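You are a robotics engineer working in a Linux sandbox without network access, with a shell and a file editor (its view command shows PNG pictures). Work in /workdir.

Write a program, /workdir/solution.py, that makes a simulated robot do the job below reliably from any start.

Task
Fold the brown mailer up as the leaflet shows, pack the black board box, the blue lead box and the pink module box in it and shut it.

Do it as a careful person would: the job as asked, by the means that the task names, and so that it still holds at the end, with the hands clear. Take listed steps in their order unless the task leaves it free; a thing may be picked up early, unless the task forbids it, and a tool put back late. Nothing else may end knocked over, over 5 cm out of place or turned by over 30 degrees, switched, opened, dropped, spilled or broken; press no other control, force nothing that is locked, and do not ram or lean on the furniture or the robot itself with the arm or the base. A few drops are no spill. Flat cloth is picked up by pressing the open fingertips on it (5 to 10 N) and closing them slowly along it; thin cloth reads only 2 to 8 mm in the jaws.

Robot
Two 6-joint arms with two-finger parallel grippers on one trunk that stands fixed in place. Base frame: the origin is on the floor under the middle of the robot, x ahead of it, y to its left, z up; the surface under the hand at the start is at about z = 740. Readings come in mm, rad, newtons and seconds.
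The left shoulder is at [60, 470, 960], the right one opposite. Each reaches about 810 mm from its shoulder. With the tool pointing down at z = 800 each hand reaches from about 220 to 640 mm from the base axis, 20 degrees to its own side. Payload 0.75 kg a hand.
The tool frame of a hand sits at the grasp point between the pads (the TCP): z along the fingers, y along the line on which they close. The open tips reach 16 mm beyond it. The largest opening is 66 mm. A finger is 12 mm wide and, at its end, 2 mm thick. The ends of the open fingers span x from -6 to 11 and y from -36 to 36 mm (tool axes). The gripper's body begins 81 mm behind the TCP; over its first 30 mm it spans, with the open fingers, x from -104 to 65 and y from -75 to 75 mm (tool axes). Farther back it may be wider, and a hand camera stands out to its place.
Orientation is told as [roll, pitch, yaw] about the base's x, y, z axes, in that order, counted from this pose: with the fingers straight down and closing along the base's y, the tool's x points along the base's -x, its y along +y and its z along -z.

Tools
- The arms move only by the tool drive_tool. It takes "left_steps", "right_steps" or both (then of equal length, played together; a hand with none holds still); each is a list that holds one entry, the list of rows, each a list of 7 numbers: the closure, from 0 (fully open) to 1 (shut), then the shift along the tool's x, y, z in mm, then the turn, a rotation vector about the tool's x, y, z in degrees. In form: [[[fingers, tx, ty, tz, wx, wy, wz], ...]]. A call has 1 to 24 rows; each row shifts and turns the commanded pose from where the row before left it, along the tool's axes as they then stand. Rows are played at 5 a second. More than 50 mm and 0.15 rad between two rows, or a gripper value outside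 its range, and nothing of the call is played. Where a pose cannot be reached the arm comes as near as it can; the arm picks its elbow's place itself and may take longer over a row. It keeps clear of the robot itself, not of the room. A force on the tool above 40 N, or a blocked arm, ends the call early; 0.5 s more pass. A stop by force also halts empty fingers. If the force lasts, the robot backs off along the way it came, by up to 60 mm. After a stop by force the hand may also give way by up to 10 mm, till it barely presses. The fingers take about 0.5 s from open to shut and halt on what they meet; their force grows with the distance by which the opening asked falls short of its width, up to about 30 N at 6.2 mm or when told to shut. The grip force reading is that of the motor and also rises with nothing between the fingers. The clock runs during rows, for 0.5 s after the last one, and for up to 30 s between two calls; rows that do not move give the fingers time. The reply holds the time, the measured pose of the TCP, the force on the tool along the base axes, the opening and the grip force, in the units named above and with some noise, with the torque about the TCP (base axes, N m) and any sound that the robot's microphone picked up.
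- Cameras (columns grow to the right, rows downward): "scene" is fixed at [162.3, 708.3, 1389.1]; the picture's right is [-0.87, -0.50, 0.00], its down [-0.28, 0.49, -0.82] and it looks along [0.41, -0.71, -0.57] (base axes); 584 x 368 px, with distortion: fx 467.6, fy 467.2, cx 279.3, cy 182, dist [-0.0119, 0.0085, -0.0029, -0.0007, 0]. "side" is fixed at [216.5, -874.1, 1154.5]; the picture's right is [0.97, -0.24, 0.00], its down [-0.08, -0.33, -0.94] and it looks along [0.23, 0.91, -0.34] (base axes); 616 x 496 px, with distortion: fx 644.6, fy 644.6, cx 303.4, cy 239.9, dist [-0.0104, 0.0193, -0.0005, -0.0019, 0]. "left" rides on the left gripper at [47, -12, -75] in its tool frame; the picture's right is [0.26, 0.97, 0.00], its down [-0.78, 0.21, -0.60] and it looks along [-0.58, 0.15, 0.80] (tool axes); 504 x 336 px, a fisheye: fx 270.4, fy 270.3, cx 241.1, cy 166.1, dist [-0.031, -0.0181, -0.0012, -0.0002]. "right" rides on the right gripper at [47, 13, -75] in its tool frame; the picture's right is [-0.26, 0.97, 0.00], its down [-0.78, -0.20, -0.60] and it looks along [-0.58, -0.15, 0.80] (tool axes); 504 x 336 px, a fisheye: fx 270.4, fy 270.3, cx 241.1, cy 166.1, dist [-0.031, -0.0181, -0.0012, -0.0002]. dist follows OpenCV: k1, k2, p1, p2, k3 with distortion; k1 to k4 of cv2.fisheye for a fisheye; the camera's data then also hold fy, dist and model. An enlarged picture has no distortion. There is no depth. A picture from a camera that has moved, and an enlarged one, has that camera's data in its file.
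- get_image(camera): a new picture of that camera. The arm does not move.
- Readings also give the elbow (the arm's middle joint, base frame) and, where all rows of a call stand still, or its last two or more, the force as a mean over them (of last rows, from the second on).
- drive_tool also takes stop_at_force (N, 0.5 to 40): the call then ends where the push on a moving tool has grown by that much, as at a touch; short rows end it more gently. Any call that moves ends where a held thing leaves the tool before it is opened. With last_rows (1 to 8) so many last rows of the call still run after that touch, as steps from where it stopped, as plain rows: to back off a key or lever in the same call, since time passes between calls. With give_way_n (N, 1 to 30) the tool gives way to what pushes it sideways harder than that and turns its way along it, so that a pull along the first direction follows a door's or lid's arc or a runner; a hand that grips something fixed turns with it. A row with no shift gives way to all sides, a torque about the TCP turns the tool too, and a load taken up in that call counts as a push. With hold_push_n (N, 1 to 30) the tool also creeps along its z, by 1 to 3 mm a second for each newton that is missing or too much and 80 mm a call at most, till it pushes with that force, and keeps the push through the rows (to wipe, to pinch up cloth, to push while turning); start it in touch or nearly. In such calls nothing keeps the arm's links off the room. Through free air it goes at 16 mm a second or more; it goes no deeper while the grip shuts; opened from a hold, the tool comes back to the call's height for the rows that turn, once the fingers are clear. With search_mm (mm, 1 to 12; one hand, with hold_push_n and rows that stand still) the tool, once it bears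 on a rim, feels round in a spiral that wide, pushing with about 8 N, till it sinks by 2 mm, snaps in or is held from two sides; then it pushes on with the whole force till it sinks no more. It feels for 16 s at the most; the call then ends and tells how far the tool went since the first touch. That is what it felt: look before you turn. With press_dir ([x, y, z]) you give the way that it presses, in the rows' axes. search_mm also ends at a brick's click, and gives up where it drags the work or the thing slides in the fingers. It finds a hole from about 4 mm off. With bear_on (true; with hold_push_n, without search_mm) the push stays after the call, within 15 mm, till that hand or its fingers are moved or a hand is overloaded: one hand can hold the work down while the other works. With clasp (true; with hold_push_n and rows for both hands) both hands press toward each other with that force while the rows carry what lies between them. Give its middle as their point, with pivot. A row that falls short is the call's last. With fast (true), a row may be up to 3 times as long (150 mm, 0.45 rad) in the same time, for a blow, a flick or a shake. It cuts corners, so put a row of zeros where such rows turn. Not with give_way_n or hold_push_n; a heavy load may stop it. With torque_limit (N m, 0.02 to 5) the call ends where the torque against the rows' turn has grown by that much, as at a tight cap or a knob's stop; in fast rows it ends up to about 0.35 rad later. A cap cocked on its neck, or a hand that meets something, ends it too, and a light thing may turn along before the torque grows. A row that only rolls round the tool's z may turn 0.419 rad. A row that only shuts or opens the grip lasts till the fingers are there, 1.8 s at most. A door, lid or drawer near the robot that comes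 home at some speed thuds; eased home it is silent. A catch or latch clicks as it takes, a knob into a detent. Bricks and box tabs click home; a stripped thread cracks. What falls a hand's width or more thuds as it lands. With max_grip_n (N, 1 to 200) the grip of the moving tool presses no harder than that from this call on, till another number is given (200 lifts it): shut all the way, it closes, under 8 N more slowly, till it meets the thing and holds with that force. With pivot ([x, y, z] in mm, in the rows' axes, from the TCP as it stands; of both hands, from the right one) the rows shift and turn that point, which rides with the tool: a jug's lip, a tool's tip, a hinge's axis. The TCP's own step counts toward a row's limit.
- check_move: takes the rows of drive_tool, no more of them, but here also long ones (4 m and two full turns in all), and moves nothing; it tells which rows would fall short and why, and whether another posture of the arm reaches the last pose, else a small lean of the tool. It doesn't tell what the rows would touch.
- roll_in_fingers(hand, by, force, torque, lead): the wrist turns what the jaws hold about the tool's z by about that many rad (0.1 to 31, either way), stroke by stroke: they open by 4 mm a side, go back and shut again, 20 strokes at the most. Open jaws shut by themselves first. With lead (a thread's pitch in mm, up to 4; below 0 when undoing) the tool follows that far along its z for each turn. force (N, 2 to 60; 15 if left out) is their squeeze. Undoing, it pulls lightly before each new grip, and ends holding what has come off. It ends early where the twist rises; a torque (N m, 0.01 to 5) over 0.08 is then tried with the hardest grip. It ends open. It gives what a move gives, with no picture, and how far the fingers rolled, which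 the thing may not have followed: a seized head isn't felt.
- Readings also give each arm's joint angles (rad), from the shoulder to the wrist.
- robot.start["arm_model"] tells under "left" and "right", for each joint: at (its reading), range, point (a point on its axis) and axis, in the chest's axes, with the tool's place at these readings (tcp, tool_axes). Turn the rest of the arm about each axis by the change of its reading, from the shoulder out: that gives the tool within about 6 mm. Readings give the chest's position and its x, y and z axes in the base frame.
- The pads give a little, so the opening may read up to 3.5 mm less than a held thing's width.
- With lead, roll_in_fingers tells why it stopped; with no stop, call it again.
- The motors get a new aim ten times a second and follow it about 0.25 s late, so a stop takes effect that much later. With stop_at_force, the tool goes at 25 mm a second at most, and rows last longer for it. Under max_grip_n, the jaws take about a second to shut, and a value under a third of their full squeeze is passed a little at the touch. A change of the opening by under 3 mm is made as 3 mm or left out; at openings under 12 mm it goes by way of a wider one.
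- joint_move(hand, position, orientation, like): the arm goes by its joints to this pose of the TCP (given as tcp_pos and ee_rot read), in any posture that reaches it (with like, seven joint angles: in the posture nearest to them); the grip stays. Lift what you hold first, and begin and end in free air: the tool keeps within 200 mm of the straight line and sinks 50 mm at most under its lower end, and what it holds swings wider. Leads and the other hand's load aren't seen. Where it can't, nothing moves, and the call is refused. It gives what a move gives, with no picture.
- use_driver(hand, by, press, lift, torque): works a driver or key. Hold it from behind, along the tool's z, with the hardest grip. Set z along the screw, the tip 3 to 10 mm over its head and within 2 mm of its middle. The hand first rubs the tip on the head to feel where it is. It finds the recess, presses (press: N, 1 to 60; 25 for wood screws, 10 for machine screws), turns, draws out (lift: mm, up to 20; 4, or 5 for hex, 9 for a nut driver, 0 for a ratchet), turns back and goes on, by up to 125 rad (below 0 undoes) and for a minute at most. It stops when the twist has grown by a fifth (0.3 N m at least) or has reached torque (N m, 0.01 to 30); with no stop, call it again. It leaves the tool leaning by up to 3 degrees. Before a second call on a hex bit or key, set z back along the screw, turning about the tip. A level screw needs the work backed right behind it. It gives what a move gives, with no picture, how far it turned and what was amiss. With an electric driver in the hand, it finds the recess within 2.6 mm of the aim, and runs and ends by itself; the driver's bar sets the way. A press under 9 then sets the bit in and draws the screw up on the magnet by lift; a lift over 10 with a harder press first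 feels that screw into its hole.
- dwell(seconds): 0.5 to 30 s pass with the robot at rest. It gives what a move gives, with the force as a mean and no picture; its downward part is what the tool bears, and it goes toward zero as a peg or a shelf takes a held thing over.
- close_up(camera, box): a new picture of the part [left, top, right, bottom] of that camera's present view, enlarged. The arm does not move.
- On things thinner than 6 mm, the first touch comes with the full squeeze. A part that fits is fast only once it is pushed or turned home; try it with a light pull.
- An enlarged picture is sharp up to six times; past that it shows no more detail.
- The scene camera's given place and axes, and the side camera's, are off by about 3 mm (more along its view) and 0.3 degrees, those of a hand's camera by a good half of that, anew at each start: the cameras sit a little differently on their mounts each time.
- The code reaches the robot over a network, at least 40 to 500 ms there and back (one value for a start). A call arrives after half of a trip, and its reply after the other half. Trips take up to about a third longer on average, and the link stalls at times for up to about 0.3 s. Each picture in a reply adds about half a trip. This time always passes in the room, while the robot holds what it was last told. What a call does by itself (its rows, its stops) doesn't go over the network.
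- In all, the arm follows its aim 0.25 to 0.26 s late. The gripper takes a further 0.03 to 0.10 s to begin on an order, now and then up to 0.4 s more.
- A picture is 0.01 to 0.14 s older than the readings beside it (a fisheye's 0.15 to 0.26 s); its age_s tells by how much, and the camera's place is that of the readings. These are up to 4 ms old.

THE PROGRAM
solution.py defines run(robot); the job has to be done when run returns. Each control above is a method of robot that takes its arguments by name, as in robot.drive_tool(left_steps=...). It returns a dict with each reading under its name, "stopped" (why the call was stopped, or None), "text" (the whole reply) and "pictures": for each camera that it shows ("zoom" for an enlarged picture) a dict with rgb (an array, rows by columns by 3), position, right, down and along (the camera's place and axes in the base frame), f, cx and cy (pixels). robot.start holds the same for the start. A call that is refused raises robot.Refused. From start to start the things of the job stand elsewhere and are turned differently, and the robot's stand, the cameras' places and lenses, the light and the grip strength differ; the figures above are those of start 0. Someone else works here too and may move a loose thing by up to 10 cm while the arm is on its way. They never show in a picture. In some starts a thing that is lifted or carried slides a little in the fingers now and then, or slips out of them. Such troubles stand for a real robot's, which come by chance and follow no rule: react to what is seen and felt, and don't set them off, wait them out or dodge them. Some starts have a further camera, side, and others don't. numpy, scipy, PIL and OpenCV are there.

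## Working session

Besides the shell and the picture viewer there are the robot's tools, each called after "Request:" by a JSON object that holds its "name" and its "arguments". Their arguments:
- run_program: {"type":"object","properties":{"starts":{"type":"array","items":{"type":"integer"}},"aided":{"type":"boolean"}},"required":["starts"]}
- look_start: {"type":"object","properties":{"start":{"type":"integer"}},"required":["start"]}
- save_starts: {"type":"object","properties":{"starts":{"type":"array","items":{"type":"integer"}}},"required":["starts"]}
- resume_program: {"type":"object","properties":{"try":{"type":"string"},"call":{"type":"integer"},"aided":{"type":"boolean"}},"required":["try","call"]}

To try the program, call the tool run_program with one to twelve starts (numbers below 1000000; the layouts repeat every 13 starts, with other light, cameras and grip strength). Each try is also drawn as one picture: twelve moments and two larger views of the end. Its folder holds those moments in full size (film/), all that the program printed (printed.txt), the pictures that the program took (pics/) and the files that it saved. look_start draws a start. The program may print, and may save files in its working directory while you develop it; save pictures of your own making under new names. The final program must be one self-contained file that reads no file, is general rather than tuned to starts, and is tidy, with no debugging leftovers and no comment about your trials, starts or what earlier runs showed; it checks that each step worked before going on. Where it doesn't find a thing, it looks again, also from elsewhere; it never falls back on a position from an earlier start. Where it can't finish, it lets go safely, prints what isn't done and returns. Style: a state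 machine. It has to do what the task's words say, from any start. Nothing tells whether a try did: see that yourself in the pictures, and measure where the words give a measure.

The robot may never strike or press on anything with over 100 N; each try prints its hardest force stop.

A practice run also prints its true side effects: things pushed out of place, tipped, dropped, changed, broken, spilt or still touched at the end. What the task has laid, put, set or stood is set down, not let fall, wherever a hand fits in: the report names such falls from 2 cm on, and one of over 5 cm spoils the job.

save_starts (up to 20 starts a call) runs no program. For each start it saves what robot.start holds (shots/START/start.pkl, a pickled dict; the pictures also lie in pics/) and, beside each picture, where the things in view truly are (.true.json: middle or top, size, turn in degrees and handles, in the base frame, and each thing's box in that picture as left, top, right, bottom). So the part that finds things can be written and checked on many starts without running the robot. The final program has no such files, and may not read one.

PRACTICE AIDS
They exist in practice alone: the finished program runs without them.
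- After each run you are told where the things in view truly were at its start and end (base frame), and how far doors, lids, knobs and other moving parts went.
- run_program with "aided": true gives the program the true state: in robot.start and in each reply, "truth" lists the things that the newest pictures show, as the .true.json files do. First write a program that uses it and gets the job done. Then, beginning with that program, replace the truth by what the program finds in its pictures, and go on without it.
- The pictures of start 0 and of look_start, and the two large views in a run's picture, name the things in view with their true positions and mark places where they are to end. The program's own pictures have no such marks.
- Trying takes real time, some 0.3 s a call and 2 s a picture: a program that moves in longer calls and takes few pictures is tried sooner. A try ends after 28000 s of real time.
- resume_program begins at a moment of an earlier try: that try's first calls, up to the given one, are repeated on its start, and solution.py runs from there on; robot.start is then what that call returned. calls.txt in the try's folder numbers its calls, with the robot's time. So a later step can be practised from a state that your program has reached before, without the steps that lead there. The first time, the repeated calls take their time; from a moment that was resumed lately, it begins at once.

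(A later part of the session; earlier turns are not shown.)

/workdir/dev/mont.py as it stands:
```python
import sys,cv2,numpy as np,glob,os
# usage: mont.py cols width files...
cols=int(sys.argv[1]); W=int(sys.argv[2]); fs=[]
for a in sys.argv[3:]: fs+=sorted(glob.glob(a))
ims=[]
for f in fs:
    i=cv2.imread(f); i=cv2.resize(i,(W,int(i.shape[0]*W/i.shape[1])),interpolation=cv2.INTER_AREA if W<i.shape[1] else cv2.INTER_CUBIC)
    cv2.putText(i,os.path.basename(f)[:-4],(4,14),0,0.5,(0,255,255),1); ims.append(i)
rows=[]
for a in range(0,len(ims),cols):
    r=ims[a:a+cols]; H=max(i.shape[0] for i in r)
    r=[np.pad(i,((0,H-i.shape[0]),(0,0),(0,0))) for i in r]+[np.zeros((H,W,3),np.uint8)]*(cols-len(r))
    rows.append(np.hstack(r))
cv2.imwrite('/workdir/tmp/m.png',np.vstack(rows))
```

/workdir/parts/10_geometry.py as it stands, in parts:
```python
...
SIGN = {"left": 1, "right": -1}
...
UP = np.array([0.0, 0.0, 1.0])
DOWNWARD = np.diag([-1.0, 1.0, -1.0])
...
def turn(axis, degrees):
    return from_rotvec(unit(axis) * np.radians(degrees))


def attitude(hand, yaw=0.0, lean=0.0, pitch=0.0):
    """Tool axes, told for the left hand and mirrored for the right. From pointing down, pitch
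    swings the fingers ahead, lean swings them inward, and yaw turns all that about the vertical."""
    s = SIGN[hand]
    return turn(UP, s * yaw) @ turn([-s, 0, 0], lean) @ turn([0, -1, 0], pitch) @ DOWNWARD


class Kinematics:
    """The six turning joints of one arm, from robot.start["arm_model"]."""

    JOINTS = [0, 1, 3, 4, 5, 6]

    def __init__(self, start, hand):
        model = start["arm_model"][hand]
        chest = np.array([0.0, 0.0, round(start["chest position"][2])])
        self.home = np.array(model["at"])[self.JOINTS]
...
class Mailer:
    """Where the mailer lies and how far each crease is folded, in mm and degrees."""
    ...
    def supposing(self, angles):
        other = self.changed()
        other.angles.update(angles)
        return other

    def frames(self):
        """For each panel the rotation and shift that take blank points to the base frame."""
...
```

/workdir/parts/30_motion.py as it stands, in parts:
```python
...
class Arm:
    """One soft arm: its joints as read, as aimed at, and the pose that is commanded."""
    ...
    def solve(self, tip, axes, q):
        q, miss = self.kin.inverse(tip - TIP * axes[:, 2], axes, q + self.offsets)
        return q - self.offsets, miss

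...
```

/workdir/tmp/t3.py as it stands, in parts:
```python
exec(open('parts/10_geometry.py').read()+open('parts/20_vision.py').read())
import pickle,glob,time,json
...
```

```bash
cd /workdir && cat parts/20_vision.py dev/harness.py dev/mk.py dev/dry.py dev/last.sh; cat tmp/e.py
```

```text
# ---------------------------------------------------------------- pictures

def project(cam, points):
    """Pixels of base-frame points; points that the lens cannot see land far outside."""
    d = np.asarray(points, float) - cam["position"]
    x, y, z = d @ cam["right"], d @ cam["down"], d @ cam["along"]
    k = cam.get("dist")
    if cam.get("model") == "fisheye":
        r = np.hypot(x, y) + 1e-9
        t = np.minimum(np.arctan2(r, z), 1.5)
        scale = t * (1 + k[0] * t**2 + k[1] * t**4 + k[2] * t**6 + k[3] * t**8) / r
        scale = np.where(t > 1.2, scale * (1 + 10 * (t - 1.2)), scale)
        a, b = x * scale, y * scale
    else:
        z = np.maximum(z, 1.0)
        a, b = np.clip(x / z, -3, 3), np.clip(y / z, -3, 3)
        if k is not None:
            r2 = np.minimum(a * a + b * b, 1.5)
            radial = 1 + k[0] * r2 + k[1] * r2**2 + k[4] * r2**3
            a, b = (a * radial + 2 * k[2] * a * b + k[3] * (r2 + 2 * a * a),
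                    b * radial + k[2] * (r2 + 2 * b * b) + 2 * k[3] * a * b)
    return np.stack([cam["cx"] + cam["f"] * a, cam["cy"] + cam.get("fy", cam["f"]) * b], -1)


def moved_camera(cam, rot, shift):
    """The camera after the rigid motion p -> rot p + shift."""
    moved = {key: rot @ cam[key] for key in ("right", "down", "along")}
    return dict(cam, position=rot @ cam["position"] + shift, **moved)


def nudged_camera(cam, nudge):
    """The camera shifted (mm) and turned (degrees) in its own axes."""
    axes = np.column_stack([cam["right"], cam["down"], cam["along"]])
    rot = from_rotvec(axes @ np.radians(nudge[3:]))
    return moved_camera(cam, rot, cam["position"] + axes @ nudge[:3] - rot @ cam["position"])


def sample(image, pixels):
    pixels = pixels.astype(np.float32)
    return cv2.remap(image, pixels[..., 0], pixels[..., 1], cv2.INTER_LINEAR,
                     borderValue=(np.nan,) * 4)


def table_grid(step, xs=(150, 780), ys=(-600, 460), z=TABLE):
    x, y = np.meshgrid(np.arange(*xs, step), np.arange(*ys, step), indexing="ij")
    return np.stack([x, y, np.full(x.shape, z)], -1).astype(float)


def table_colour(cam):
    """The colour that the bare table top has in a picture, or None if it shows too little."""
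    seen = sample(cam["rgb"].astype(np.float32),
                  project(cam, table_grid(10, (250, 620), (-480, 380)))).reshape(-1, 3)
    seen = seen[np.isfinite(seen).all(1)]
    if len(seen) < 60:
        return None
    return np.median(seen[seen[:, 2] >= np.percentile(seen[:, 2], 80)], 0) + 1


def balanced(cam, white):
    return cv2.GaussianBlur(cam["rgb"].astype(np.float32), (0, 0), 0.6) / np.float32(white)


def brownness(colours):
    return (colours[..., 0] - colours[..., 2]) / (colours.sum(-1) + 0.06)


def is_card(colours):
    total = colours.sum(-1) + 0.06
    green = (2 * colours[..., 1] - colours[..., 0] - colours[..., 2]) / total
    return (brownness(colours) > 0.075) & (np.abs(green) < 0.075) & (total > 0.35)


def is_table(colours):
    return (np.abs(brownness(colours)) < 0.04) & (colours.mean(-1) > 0.55)


def find_blank(views):
    """Match the flat blank's shape with a top view of the table; gives it and a score to 1."""
    step, half = 5.0, 62
    grid = table_grid(step)
    votes, count = np.zeros(grid.shape[:2]), np.zeros(grid.shape[:2])
    for cam in views:
        colours = sample(cam["colours"], project(cam, grid))
        card, table = is_card(colours), is_table(colours)
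        votes += card * 1.0 - table
        count += card | table
    votes = cv2.copyMakeBorder((votes / np.maximum(count, 1)).astype(np.float32),
                               half, half, half, half, cv2.BORDER_CONSTANT, value=0)
    best = (-1.0, None)
    for heading in range(-180, 180, 3):
        shape = np.zeros((2 * half + 1,) * 2, np.uint8)
        for outline in OUTLINES.values():
            cells = (outline @ turn(UP, heading).T)[:, 1::-1] / step + half
            cv2.fillPoly(shape, [np.round(cells * 8).astype(np.int32)], 1, shift=3)
        pattern = 2.0 * shape - cv2.dilate(shape, np.ones((11, 11), np.uint8))
        match = cv2.matchTemplate(votes, pattern.astype(np.float32), cv2.TM_CCORR)
        match /= np.abs(pattern).sum()
        i, j = np.unravel_index(match.argmax(), match.shape)
        if match[i, j] > best[0]:
            best = (float(match[i, j]), Mailer(grid[i, j, 0], grid[i, j, 1], float(heading)))
    return best[1], best[0]


def silhouette(cam, mailer, names=PANELS):
    mask = np.zeros(cam["rgb"].shape[:2], np.uint8)
    frames = mailer.frames()
    for name in names:
        rot, shift = frames[name]
        for face in (-CARD / 2, 0, CARD / 2):
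            pixels = project(cam, (OUTLINES[name] + face * UP) @ rot.T + shift)
            cv2.fillPoly(mask, [np.round(pixels * 8).astype(np.int32)], 1, shift=3)
    return mask


class Contour:
    """Points of the mailer's outline in one picture, with the pixels where they are found."""

    def __init__(self, cam, mailer, reach_mm):
        frames, mask = mailer.frames(), silhouette(cam, mailer).astype(np.float32)
        names, points, pixels, normals = [], [], [], []
        for name, (rot, shift) in frames.items():
            flat, outward = BORDERS[name]
            place = flat @ rot.T + shift
            here = project(cam, place)
            along = unit(project(cam, place + np.cross(UP, outward) @ rot.T) - here)
            normal = along[:, ::-1] * [1, -1]
            normal *= np.sign(((project(cam, place + outward @ rot.T) - here) * normal)
                              .sum(1))[:, None]
            face = np.sign(((project(cam, place + rot[:, 2]) - here) * normal).sum(1))
            flat = flat + CARD / 2 * face[:, None] * UP
            here = project(cam, flat @ rot.T + shift)
            beyond = here[:, None] + normal[:, None] * np.array([2.5, 5.0])[:, None]
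            keep = sample(mask, beyond).sum(1) < 0.2
            names += [name] * int(keep.sum())
            points.append(flat[keep])
            pixels.append(here[keep])
            normals.append(normal[keep])
        self.names, self.points = np.array(names, str), np.vstack(points)
        self.found, self.normals = np.vstack(pixels), np.vstack(normals)
        self.scale = np.ones(len(names))
        if names:
            self.search(cam, mailer, reach_mm)

    def search(self, cam, mailer, reach_mm):
        """Look along each normal for the step from card to something light and not brown."""
        self.scale = np.linalg.norm(self.places(mailer.frames()) - cam["position"], axis=1) / cam["f"]
        reach = np.clip(reach_mm / self.scale, 2.5, 45)
        gap = int(np.clip(2 * CARD / np.median(self.scale), 5, 16))
        offsets = np.arange(-np.ceil(reach.max()) - gap, np.ceil(reach.max()) + gap + 0.1, 0.5)
        colours = sample(cam["colours"],
                         self.found[:, None] + self.normals[:, None] * offsets[:, None])
        brown, light = brownness(colours), colours[..., 2]
        mid = np.arange(2 * gap, len(offsets) - 2 * gap)
        inside = np.minimum(brown[:, mid - 2 * gap], brown[:, mid - gap - 2])
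        outside = np.maximum(brown[:, mid + 4], brown[:, mid + gap + 2])
        valid = ((inside - outside > 0.05) & (outside < 0.06) & (outside > -0.06)
                 & (np.minimum(light[:, mid + 4], light[:, mid + gap + 2]) > 0.4)
                 & (np.abs(offsets[mid]) <= reach[:, None]))
        rise = np.nan_to_num(light[:, mid + 1] - light[:, mid - 1])
        score = np.where(valid, rise * (1 - 0.3 * np.abs(offsets[mid]) / reach[:, None]), 0)
        best = np.clip(score.argmax(1), 1, len(mid) - 2)
        rows = np.arange(len(best))
        a, b, c = (rise[rows, best + k] for k in (-1, 0, 1))
        fine = np.clip((c - a) / (2 * np.maximum(2 * b - a - c, 1e-6)), -1, 1)
        self.found = self.found + self.normals * (offsets[mid][best] + fine / 2)[:, None]
        keep = score[rows, best] > 0.03
        for field in ("names", "points", "found", "normals", "scale"):
            setattr(self, field, getattr(self, field)[keep])

    def places(self, frames):
        places = np.empty_like(self.points)
        for name in set(self.names):
            rot, shift = frames[name]
            chosen = self.names == name
            places[chosen] = self.points[chosen] @ rot.T + shift
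        return places

    def misses(self, cam, frames):
        """How far the model's points lie from the found edges, in mm."""
        off = project(cam, self.places(frames)) - self.found
        return (off * self.normals).sum(1) * self.scale


def fit_contours(model, spreads, reaches, start=None):
    """Fit parameters x, of known spreads about zero, where model(x) gives (cameras, mailer).

    Gives x, its standard errors and the number of outline points that agree with it."""
    spreads = np.asarray(spreads, float)
    x = np.zeros(len(spreads)) if start is None else np.array(start, float)
    prior = np.diag(spreads**-2)
    for reach in reaches:
        cams, mailer = model(x)
        contours = [Contour(cam, mailer, reach) for cam in cams]

        def misses(y):
            cams, mailer = model(y)
            frames = mailer.frames()
            return np.concatenate([c.misses(cam, frames) for c, cam in zip(contours, cams)])

        miss = misses(x)
        jac = np.stack([(misses(x + 0.05 * e) - miss) / 0.05 for e in np.eye(len(x))], 1)
        soft = max(0.7, reach / 4)
        move = np.zeros(len(x))
        for _ in range(8):
            weight = 0.25 / (soft**2 + (miss + jac @ move)**2)
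            normal = jac.T @ (jac * weight[:, None]) + prior
            move = -np.linalg.solve(normal, jac.T @ (weight * miss) + prior @ x)
        x = x + move
    agree = int((np.abs(miss + jac @ move) < 1.5).sum())
    return x, np.sqrt(np.diag(np.linalg.inv(normal))), agree



# ======== development harness
import pickle, base64, zlib, copy
np.set_printoptions(precision=1, suppress=True, linewidth=170)
class Tap:
    def __init__(s, robot, n=0): s._r=robot; s.n=n; s.start=robot.start; s.Refused=robot.Refused; s.truth={}; s.film=0
    def __getattr__(s, k):
        def f(**kw):
            r=getattr(s._r,k)(**kw); s.n+=1
            if r.get('truth'): s.truth={t['name']:t for t in r['truth']}
            if k=='drive_tool':
                extra=[l for l in r['text'].split('\n') if l and not l.startswith(('left_','right_','chest','time','left joints','right joints'))]
                if extra: print('   !',s.n,[e[:150] for e in extra])
            return r
        return f
def short(n): return ''.join(w[0] for w in n.split()).upper()
TN={'brown mailer '+k:v for k,v in {'front wall':'front','back wall':'back','lid':'lid','tuck flap':'tuck'}.items()}
for _s in HANDS:
    for k,v in {'front ear':'front ear','back ear':'back ear','outer wall':'outer','wall top':'rim','inner wall':'inner','lid wing':'wing','wing':'wing'}.items(): TN[f'brown mailer {_s} {k}']=f'{_s} {v}'
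def see(j, tag='', at=(0,0,50), size=520, cam='side', save=True, use=False):
    tap=j.body.robot
    if cam in HANDS: p=tap.get_image(camera=cam)['pictures'][cam]
    else:
        c=j.cams[cam]; d=j.mailer.to_base(at)-c['position']; z=d@c['along']
        u=c['cx']+c['f']*(d@c['right'])/z; v=c['cy']+c['f']*(d@c['down'])/z; w=c['f']*size/z/2; H,W=c['shape']; h=w*H/W
        p=tap.close_up(camera=cam,box=[int(b) for b in [max(0,u-w),max(0,v-h),min(W,u+w),min(H,v+h)]])['pictures']['zoom']
    if save: cv2.imwrite(f's{tap.film:02d}.png',p['rgb'][:,:,::-1]); tap.film+=1
    T=tap.truth; m=T.get('brown mailer')
    A={TN.get(n,n):t['now'] for n,t in T.items() if 'now' in t}
    print('T',tap.film-1 if save else '',tag,(*m['centre'],m['yaw']+90,m['tilt']) if m else None,' '.join(f"{n if ' ' not in n else short(n)}={a:.0f}" for n,a in sorted(A.items()) if abs(a)>.5))
    if use and m:
        j.mailer=Mailer(*m['centre'][:2],m['yaw']+90,j.mailer.angles)
        j.mailer.angles.update({k:v for k,v in A.items() if k in j.mailer.angles})
    return A
def say(j, hand, tag='', finger=0.):
    a=j.arms[hand]; p,R=a.pose(); M=j.mailer.axes
    print('  ',tag,hand[0],j.mailer.to_local(p+R[:,1]*finger*SIGN[hand]),'lag',a.lag()@M,'F',np.array(j.body.reply[hand+'_ft_force'])@M,'gap',j.body.gap(hand))
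def plain(o):
    if isinstance(o,(Body,Eyes,Arm,Kinematics,Mailer,Job)): return ('@',type(o).__name__,{k:plain(v) for k,v in vars(o).items() if k not in('robot','move') and not(k=='arms' and not isinstance(o,Body))})
    if isinstance(o,dict): return {k:plain(v) for k,v in o.items() if k not in('pictures','rgb','colours','truth')}
    return o
def revive(o):
    if isinstance(o,tuple) and len(o)==3 and isinstance(o[0],str) and o[0]=='@':
        c=globals()[o[1]]; x=c.__new__(c); vars(x).update(revive(o[2])); return x
    if isinstance(o,dict): return {k:revive(v) for k,v in o.items()}
    return o
def mark(j, tag):
    n=j.body.robot.n; pickle.dump((n,plain(j)),open(f'mark_{tag}.pk','wb')); print('MARK',tag,n)
def begin(robot):
    if RESUME:
        n,st=pickle.loads(zlib.decompress(base64.b64decode(RESUME))); old=revive(st); tap=Tap(robot,n)
        j=Job.__new__(Job); vars(j).update(vars(old))
        j.body.robot=j.eyes.robot=tap; j.arms=j.eyes.arms=j.body.arms; j.move=j.body.move
        return j
    j=Job(Tap(robot)); j.cams={k:dict({a:b for a,b in v.items() if a!='rgb'},shape=v['rgb'].shape[:2]) for k,v in robot.start['pictures'].items()}
    return j
#!/usr/bin/env python3
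# mk.py [run mark] < experiment
import sys,glob,base64,zlib,pickle
src=''.join(open(f).read() for f in sorted(glob.glob('/workdir/parts/*.py')))+open('/workdir/dev/harness.py').read()
res=''
if len(sys.argv)>2:
    f=glob.glob(f'/workdir/runs/{sys.argv[1]}*/mark_{sys.argv[2]}.pk')[0]; raw=open(f,'rb').read()
    res=base64.b64encode(zlib.compress(raw)).decode(); print(f.split('/')[-2],'call',pickle.loads(raw)[0])
exp=sys.stdin.read(); open('/workdir/tmp/exp.py','w').write(exp)
out=src+f'RESUME={res!r}\n'+exp; compile(out,'s','exec'); open('/workdir/solution.py','w').write(out)
# dry run of solution.py (must be a resume experiment or define dry_job): reach and clearance
import sys,numpy as np,pickle,traceback
G={'__name__':'sol'}; exec(open('/workdir/solution.py').read(),G)
class Fake:
    Refused=KeyError; start=pickle.load(open('/workdir/shots/5/start.pkl','rb'))
    def drive_tool(s,**kw):
        r={'stopped':None,'text':''}
        for h,a in J[0].arms.items():
            q=np.zeros(7); q[[0,1,3,4,5,6]]=a.aim; r[h+'_joint angles']=q; r[h+'_finger_gap']=max(2.5,66*(1-a.grip)); r[h+'_ft_force']=np.zeros(3)
        return r
J=[]; ob=G['begin']
def begin(r): J.append(ob(r)); return J[0]
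G['begin']=begin; G['see']=lambda j,*a,**k:dict(j.mailer.angles,fake=1); G['say']=lambda *a,**k:None; G['mark']=lambda *a:None
def cloud(a,q,g):
    p,R=a.pose(q); y=52+23*(1-g)
    P=[(x,s*y,z) for x in(-30,0,30) for s in(-1,1) for z in(-97,-130)]+[(x,s*22,z) for x in(-104,-70) for s in(-1,1) for z in(-97,-150)]+[(65,s*15,z) for s in(-1,1) for z in(-85,-105)]+[(x,s*25,z) for x in(-30,30) for s in(-1,1) for z in(-170,-240)]
    P+=[(x*t,s*(33*(1-g)+2+25*t),-70*t) for x in(-30,23) for s in(-1,1) for t in(.4,1)]
    return p+np.array(P)@R.T
op=G['Body'].play
def play(s,plans,**kw):
    n=max(map(len,plans.values())); low=gap=q5=plate=1e9; jump=0
    for i in range(n):
        C={}
        for h,a in s.arms.items():
            q,g=(plans[h][min(i,len(plans[h])-1)][:2] if h in plans else (a.aim,a.grip)); C[h]=cloud(a,q,g)
            if h in plans:
                low=min(low,C[h][:32,2].min()-740); q5=min(q5,np.degrees(q[4])); pr=plans[h][min(i,len(plans[h]))-1][0] if i else a.aim; jump=max(jump,np.degrees(np.abs(q-pr).max()))
                plate=min(plate,np.maximum(C[h][:,0]-180,C[h][:,2]-833).min())
        gap=min(gap,np.linalg.norm(C['left'][:,None]-C['right'],axis=2).min())
    if low<40 or gap<45 or q5<15 or jump>14 or plate<20 or '-v' in sys.argv:
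        fr=[f for f in traceback.extract_stack() if f.filename=='<string>' and f.name not in('move','play')][-1]
        print(f'{fr.name}:{fr.lineno-L0 if fr.lineno>L0 else fr.lineno} low {low:.0f} hands {gap:.0f} q5 {q5:.0f} jump {jump:.0f} plate {plate:.0f}',{h[0]:np.degrees(p[-1][0]).round() for h,p in plans.items()})
    op(s,plans,**kw)
L0=open('/workdir/solution.py').read().split('\nRESUME=')[0].count('\n')+2
G['Body'].play=play
try: G['run'](Fake()); print('dry ok')
except Exception as e:
    print('DRY FAIL',repr(e),[(f.name,f.lineno-L0 if f.lineno>L0 else f.lineno) for f in traceback.extract_tb(e.__traceback__) if f.filename=='<string>'])
#!/bin/bash
R=$(ls -d /workdir/runs/* | tail -1); echo $R
python3 /workdir/dev/mont.py ${1:-4} ${2:-420} "$R/${3:-s??}.png"
def run(robot):
    j=begin(robot); L,R='left','right'
    j.let_go(L); j.hold(L,-42,90,(-90,0,35))
    w0=40; P=(190,116,1.5)
    def g(b,w,p=P,**k): return j.on(R,'right wing',p,(0,90,-15),{'back':b,'lid':0,'right wing':w},**k)
    j.move({R:[g(0,w0,(199,152,1.5),grip=.68)]},settle=True)
    j.move({R:[g(0,w0,pace=8),Goal(grip=1.,rows=4)]})
    j.move({R:[g(b,np.interp(b,[0,70],[w0,0])) for b in range(5,106,5)]}); see(j,at=(60,0,70),cam='scene')
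    j.move({R:[g(b,np.interp(b,[70,100],[-22,0])) for b in range(100,69,-5)]}); see(j,save=False,cam='scene')
    j.move({R:[g(b,np.interp(b,[50,70],[0,-22])) for b in range(65,49,-5)]+[Goal(grip=.3,rows=3),g(50,0,(205,180,1.5))]}); 
    j.let_go(L); j.move({R:[j.at(R,60,250,130,(0,30,0))],L:[j.at(L,-20,200,100,(0,20,0))]}); see(j,'rel',at=(60,0,70),use=True)
    j.slide(358,-15,0); see(j,'slid',use=True,save=False); mark(j,'d')
    j.hold(L,0,205,(0,25,0))
    def p(a,r=46,**k): return j.at(R,56.5+r*cosd(a)+4*sind(a),82,1.5+r*sind(a)-4*cosd(a),(np.interp(a,[70,160],[-32,-20]),np.interp(a,[60,100,160],[55,40,15]),0),**k)
    j.move({R:[j.at(R,115,190,70,(-32,55,0),grip=1.),j.at(R,112,150,25),p(38,48)]},settle=True); see(j,at=(60,0,70))
    for a0,a1 in((44,70),(74,110),(114,162)):
        j.move({R:[p(a) for a in range(a0,a1+1,4)]}); say(j,R,a1); see(j,at=(30,0,70)); see(j,save=False,cam='scene')
    j.move({R:[p(a) for a in range(156,70,-8)]+[j.at(R,115,190,70)]}); see(j,'rel',at=(30,0,70)); see(j,save=False,cam='scene'); j.let_go(L); mark(j,'e')
```

View /workdir/start0/pics/000_scene.png

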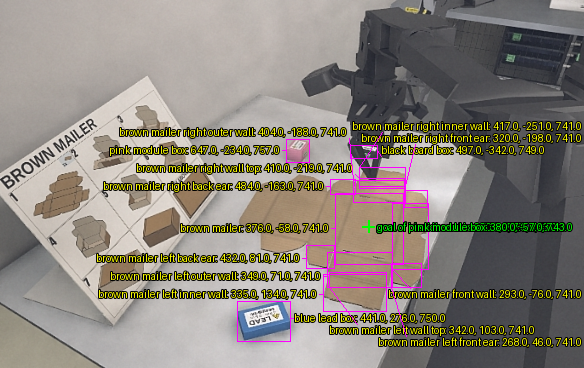

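```bash
cd /workdir && ls runs; ls tmp | head -60; ls runs/00[2-4]*/ | head -40; cat shots/5/*.true.json 2>/dev/null | head -5; ls shots/5 shots/5/pics
```

```text
002_start0
003_start0
004_start0
005_start0
006_start3
007_start0
007_start4
008_start0
009_start0
010_start0
011_start0
012_start0
013_start5
014_start5
015_start5
016_start5
017_start5
018_start5
019_start5
020_start5
021_start5
022_start5
0070c00left.png
0070c01left.png
0070c02left.png
0070c03left.png
0070c04left.png
0070c05left.png
0070c06left.png
0070c07left.png
0070c08left.png
0070c09left.png
0070c10left.png
0070c11left.png
0070c12right.png
0070c13right.png
0070c14right.png
0070c15right.png
0070c16right.png
0070c17right.png
0070c18right.png
0070c19right.png
0070c20right.png
0070c21right.png
0070c22right.png
0070c23right.png
0074c00left.png
0074c01left.png
0074c02left.png
0074c03left.png
0074c04left.png
0074c05left.png
0074c06left.png
0074c07left.png
0074c08left.png
0074c09left.png
0074c10left.png
0074c11left.png
0074c12right.png
0074c13right.png
0074c14right.png
0074c15right.png
0074c16right.png
0074c17right.png
0074c18right.png
0074c19right.png
0074c20right.png
0074c21right.png
0074c22right.png
0074c23right.png
a.png
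cal.py
e.py
e2.py
exp.py
fitK.py
geo.py
leaf.png
m.png
rect.png
rect.py
rect_raw.png
runs/002_start0/:
blank.png
calls.txt
film
film.png
leaf_0.png
leaf_1.png
leaf_2.png
leaf_3.png
leaf_4.png
leaf_all.png
pics
printed.txt
solution.py

runs/003_start0/:
calls.txt
film
film.png
pics
printed.txt
solution.py

runs/004_start0/:
G0.pkl
G0.png
G1.pkl
G1.png
G2.pkl
G2.png
G3.pkl
G3.png
bl0.pkl
bl0.png
bl1.pkl
bl1.png
bl2.pkl
bl2.png
bl3.pkl
bl3.png
shots/5:
pics
start.pkl

shots/5/pics:
000_left.json
000_left.png
000_left.true.json
000_right.json
000_right.png
000_right.true.json
000_scene.json
000_scene.png
000_scene.true.json
000_side.json
000_side.png
000_side.true.json
```

View /workdir/tmp/leaf.png

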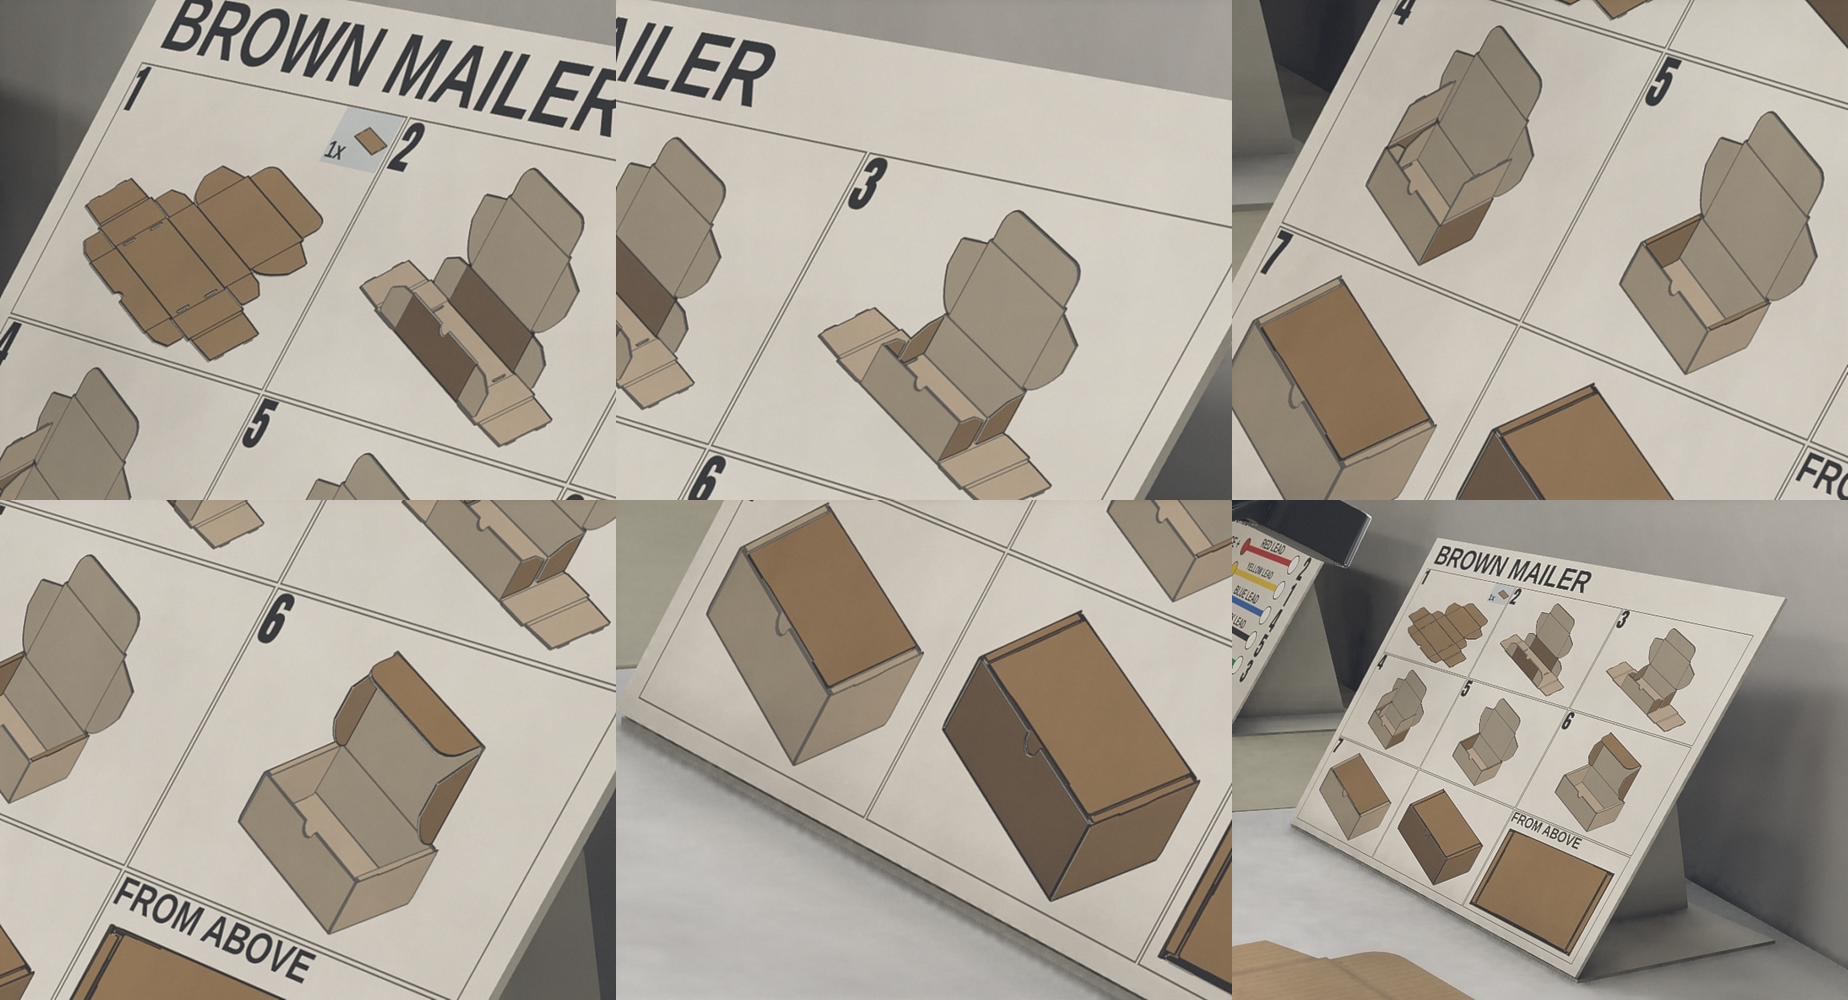

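```bash
cd /workdir && python3 -c "
import json
d=json.load(open('shots/5/pics/000_side.true.json'))
for t in (d if isinstance(d,list) else d.get('things',d)): print(t)
" | cut -c1-330 | head -8; dev/last.sh 4 420
```

```text
{'name': 'brown mailer', 'centre': [322.0, 14.0, 741.0], 'size': [206.0, 113.0, 3.0], 'yaw': -84.0, 'tilt': 0, 'foot_top_z': [740.0, 743.0], 'box': [341, 284, 414, 330]}
{'name': 'black board box', 'centre': [491.0, -435.0, 749.0], 'size': [74.0, 50.0, 19.0], 'yaw': 21.0, 'tilt': 0, 'foot_top_z': [740.0, 759.0], 'box': [294, 225, 326, 238]}
{'name': 'brown mailer inside', 'top': [326.0, 15.0, 743.0], 'size': [162.0, 86.0], 'yaw': -84.0}
{'name': 'blue lead box', 'centre': [567.0, 263.0, 750.0], 'size': [80.0, 46.0, 21.0], 'yaw': -77.0, 'tilt': 0, 'foot_top_z': [740.0, 761.0], 'box': [178, 339, 216, 381]}
{'name': 'pink module box', 'centre': [413.0, -306.0, 757.0], 'size': [56.0, 42.0, 34.0], 'yaw': 126.0, 'tilt': 0, 'foot_top_z': [740.0, 774.0], 'box': [322, 233, 350, 255]}
{'name': 'brown mailer back wall', 'centre': [407.0, 23.0, 741.0], 'moves': 'turns', 'axis': [0.1, -0.99, 0.0], 'pivot': [378.0, 20.0, 741.0], 'now': -0.0, 'shut_open': [90.0, 0.0], 'box': [308, 284, 345, 330]}
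{'name': 'brown mailer left outer wall', 'centre': [308.0, 146.0, 741.0], 'moves': 'turns', 'axis': [0.99, 0.1, 0.0], 'pivot': [311.0, 117.0, 741.0], 'now': -0.0, 'shut_open': [90.0, 0.0], 'box': [344, 329, 422, 349]}
{'name': 'brown mailer left back ear', 'centre': [393.0, 147.0, 741.0], 'handles': [[387.0, 166.0, 741.0]], 'moves': 'turns', 'axis': [0.99, 0.1, 0.0], 'pivot': [398.0, 122.0, 741.0], 'now': 0.0, 'shut_open': [90.0, 0.0], 'box': [310, 328, 344, 345]}
/workdir/runs/022_start5
```

```bash
cd /workdir && python3 - <<'E'
import re
s=open('parts/10_geometry.py').read()
old=s[s.index('def attitude('):s.index('class Kinematics')]
new='''def attitude(hand, yaw=0.0, lean=0.0, pitch=0.0, roll=0.0):
    """Tool axes, told for the left hand and mirrored for the right. From pointing down, roll
    spins the tool, pitch swings the fingers ahead, lean swings them inward, and yaw turns all
    that about the vertical."""
    s = SIGN[hand]
    return (turn(UP, s * yaw) @ turn([-s, 0, 0], lean) @ turn([0, -1, 0], pitch)
            @ turn(UP, s * roll) @ DOWNWARD)


'''
open('parts/10_geometry.py','w').write(s.replace(old,new))
E
cat > dev/clr.py <<'E'
# gripper model and clearances (tool frame: origin at the fingertips, body at z<0)
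import numpy as np,glob,pickle
def _box(xs,ys,ds,st=9):
    g=[np.linspace(a,b,max(2,int(abs(b-a)/st)+1)) for a,b in(xs,ys,ds)]
    P=np.stack(np.meshgrid(*g),-1).reshape(-1,3); on=sum((P[:,i]==g[i][0])|(P[:,i]==g[i][-1]) for i in range(3))>0
    return P[on]*[1,1,-1]
BODY=np.vstack([_box((-30,30),(-75,75),(97,125)),_box((-104,-30),(-22,22),(97,150)),_box((30,65),(-25,25),(85,108)),_box((-30,30),(-28,28),(125,250),14)])
_F=[]
for d in [0,2,4,7,10,13,16,20,24,28,32,36,40,45,50,55,60,66,72,80,88]:
    t=min(d,70)/70; x0,x1=-5.5-24.5*t,5.5+17.5*t; y0,y1=.087*min(d,60),2+.466*min(d,60)
    _F+=[(x,y,-d) for x in np.linspace(x0,x1,3+int(d/8)) for y in(y0,y1)]+[(x,(y0+y1)/2,-d) for x in(x0,x1)]
FING=np.array(_F)
def fingers(grip): 
    F=FING+[0,33*(1-grip),0]; return np.vstack([F,F*[1,-1,1]])
def panel_dist(G,m,P):
    out={}
    for n,(rot,sh) in m.frames().items():
        L=(P-sh)@rot; poly=np.array(G['PANELS'][n][3],float); a=poly; b=np.roll(poly,-1,0)
        lo,hi=poly.min(0)-30,poly.max(0)+30; k=np.where((abs(L[:,2])<32)&(L[:,:2]>lo).all(1)&(L[:,:2]<hi).all(1))[0]
        if not len(k): continue
        q=L[k,None,:2]; e=b-a; t=np.clip(((q-a)*e).sum(-1)/((e*e).sum(-1)+1e-9),0,1); dd=np.linalg.norm(q-a-t[...,None]*e,axis=-1).min(1)
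        cr=((a[:,1]>q[...,1])!=(b[:,1]>q[...,1]))&(q[...,0]<a[:,0]+(q[...,1]-a[:,1])*e[:,0]/(e[:,1]+1e-9)); dd[cr.sum(1)%2==1]=0
        D=np.hypot(dd,np.maximum(abs(L[k,2]-1.5)-1.5,0)); near=k[D<1.5]
        out[n]=(D.min(),k[D.argmin()],near)
    return out
def load():
    G={'__name__':'s'}; exec(''.join(open(f).read() for f in sorted(glob.glob('/workdir/parts/*.py'))),G); G['START']=pickle.load(open('/workdir/shots/5/start.pkl','rb')); return G
E
cat > tmp/s1.py <<'E'
import sys; sys.path.insert(0,'dev'); from clr import *
G=load(); globals().update(G)
arm=Arm(START,'right'); print(np.degrees(arm.kin.limits).round().T)
res=[]
for x in(350,):
 for hd in (0,):
  m=Mailer(x,-15,hd)
  for a0,w0 in((0,40),(49,0)):
   for flip in(0,180):
    for psi in(-45,-30,-15,0,15,30,45):
     for w1,w2 in((0,-20),(0,-40),(-20,-40),(-30,-60),(20,-30)):
      for q4 in(0,1):
        ok=None; q=None; low=1e9; mq5=99; why=''
        for a in range(a0,171,5):
            w=np.interp(a,[a0,100,160],[w0,w1,w2]); rot,sh=m.supposing({'back':a,'right wing':w}).frames()['right wing']
            p=rot@[182,-116,1.5]+sh; R=rot@attitude('right',0,90,psi,flip)
            if q is None:
                best=None
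                for r in(-2,0,2):
                    s=arm.kin.home.copy(); s[5]=r
                    if q4: s[3]=2.5*(1 if r else -1); s[4]=-1
                    qq,ms=arm.solve(p,R,s)
                    if ms<1: best=qq
                if best is None: why='noik'; break
                q=q0=best
            qn,ms=arm.solve(p,R,q)
            B=p+BODY@R.T; lo=B[:,2].min()-740; pl=np.maximum(B[:,0]-180,B[:,2]-833).min()
            if ms>2: why='lim'; break
            if np.abs(qn-q).max()>.45: why='jump'; break
            if lo<10: why='table'; break
            if pl<10: why='plate'; break
            q=qn; ok=a; low=min(low,lo); mq5=min(mq5,abs(np.degrees(q[4])))
        if ok and ok>=(125 if a0==0 else 150): res.append((a0,-ok,-round(mq5),flip,psi,w1,w2,q4,why,round(low),np.degrees(q0).round(),np.degrees(q).round()))
for a0 in(0,49):
    for r in sorted([r for r in res if r[0]==a0 and r[7]==0],key=lambda r:r[:3])[:9]: print(r)
E
time python3 tmp/s1.py
```

```text
[[-175. -104.    2. -175. -105. -175.]
 [ 175.   70.  178.  175.  126.  175.]]
(0, -170, -44, 180, -15, 20, -30, 0, '', 15, array([ 19.,  64.,  54.,  55.,  73., 169.]), array([ 41.,  31., 141., 139.,  53., -81.]))
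(0, -170, -44, 180, 0, 0, -40, 0, '', 18, array([ 21.,  54.,  77.,  66.,  51., 156.]), array([ 36.,  29., 130.,  98.,  44., -49.]))
(0, -170, -44, 180, 0, -20, -40, 0, '', 12, array([ 21.,  54.,  77.,  66.,  51., 156.]), array([ 36.,  29., 130.,  98.,  44., -49.]))
(0, -170, -35, 180, -15, 0, -40, 0, '', 15, array([ 19.,  64.,  54.,  55.,  73., 169.]), array([ 44.,  25., 138., 132.,  36., -73.]))
(0, -170, -35, 180, -15, -20, -40, 0, '', 15, array([ 19.,  64.,  54.,  55.,  73., 169.]), array([ 44.,  25., 138., 132.,  36., -73.]))
(0, -170, -14, 180, -15, -30, -60, 0, '', 15, array([ 19.,  64.,  54.,  55.,  73., 169.]), array([ 51.,  19., 127.,  65.,  14.,  -4.]))
(0, -165, -22, 0, -15, -30, -60, 0, 'lim', 15, array([ 19.,  65.,  54.,  55.,  73., -11.]), array([  48.,   19.,  124.,   54.,   22., -173.]))
(0, -160, -55, 180, -15, 0, -20, 0, 'table', 15, array([ 19.,  64.,  54.,  55.,  73., 169.]), array([ 35.,  34., 140., 131.,  62., -69.]))
(0, -160, -48, 0, 0, -30, -60, 0, 'lim', 21, array([ 21.,  54.,  77.,  66.,  51., -24.]), array([  39.,   26.,  112.,   50.,   48., -172.]))
(49, -169, -48, 180, -15, 20, -30, 0, '', 23, array([16., 53., 83., 86., 78., 87.]), array([ 40.,  31., 140., 137.,  52., -79.]))
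(49, -169, -35, 180, -15, 0, -40, 0, '', 25, array([16., 53., 83., 86., 78., 87.]), array([ 43.,  24., 138., 130.,  36., -70.]))
(49, -169, -35, 180, -15, -20, -40, 0, '', 25, array([16., 53., 83., 86., 78., 87.]), array([ 43.,  24., 138., 130.,  36., -70.]))
(49, -169, -16, 180, -15, -30, -60, 0, '', 25, array([16., 53., 83., 86., 78., 87.]), array([ 50.,  19., 127.,  62.,  16.,  -1.]))
(49, -164, -23, 0, -15, -30, -60, 0, 'lim', 44, array([ 16.,  53.,  83.,  86.,  78., -93.]), array([  47.,   19.,  124.,   53.,   23., -171.]))
(49, -164, -3, 0, -30, -30, -60, 0, 'jump', 64, array([ 17.,  54.,  71.,  70.,  80., -79.]), array([  56.,   17.,  129.,   13.,    3., -125.]))
(49, -164, -3, 180, -30, -30, -60, 0, 'jump', 50, array([ 17.,  54.,  72.,  70.,  80., 101.]), array([ 56.,  17., 129.,  14.,   3.,  54.]))
(49, -159, -62, 180, -15, 0, -20, 0, 'table', 19, array([16., 53., 83., 86., 78., 87.]), array([ 35.,  33., 140., 130.,  62., -68.]))
(49, -159, -50, 0, 0, -30, -60, 0, 'lim', 24, array([  16.,   55.,   92.,  103.,   81., -106.]), array([  39.,   26.,  111.,   51.,   50., -172.]))
real	0m13.313s
user	0m12.585s
sys	0m0.233s
```

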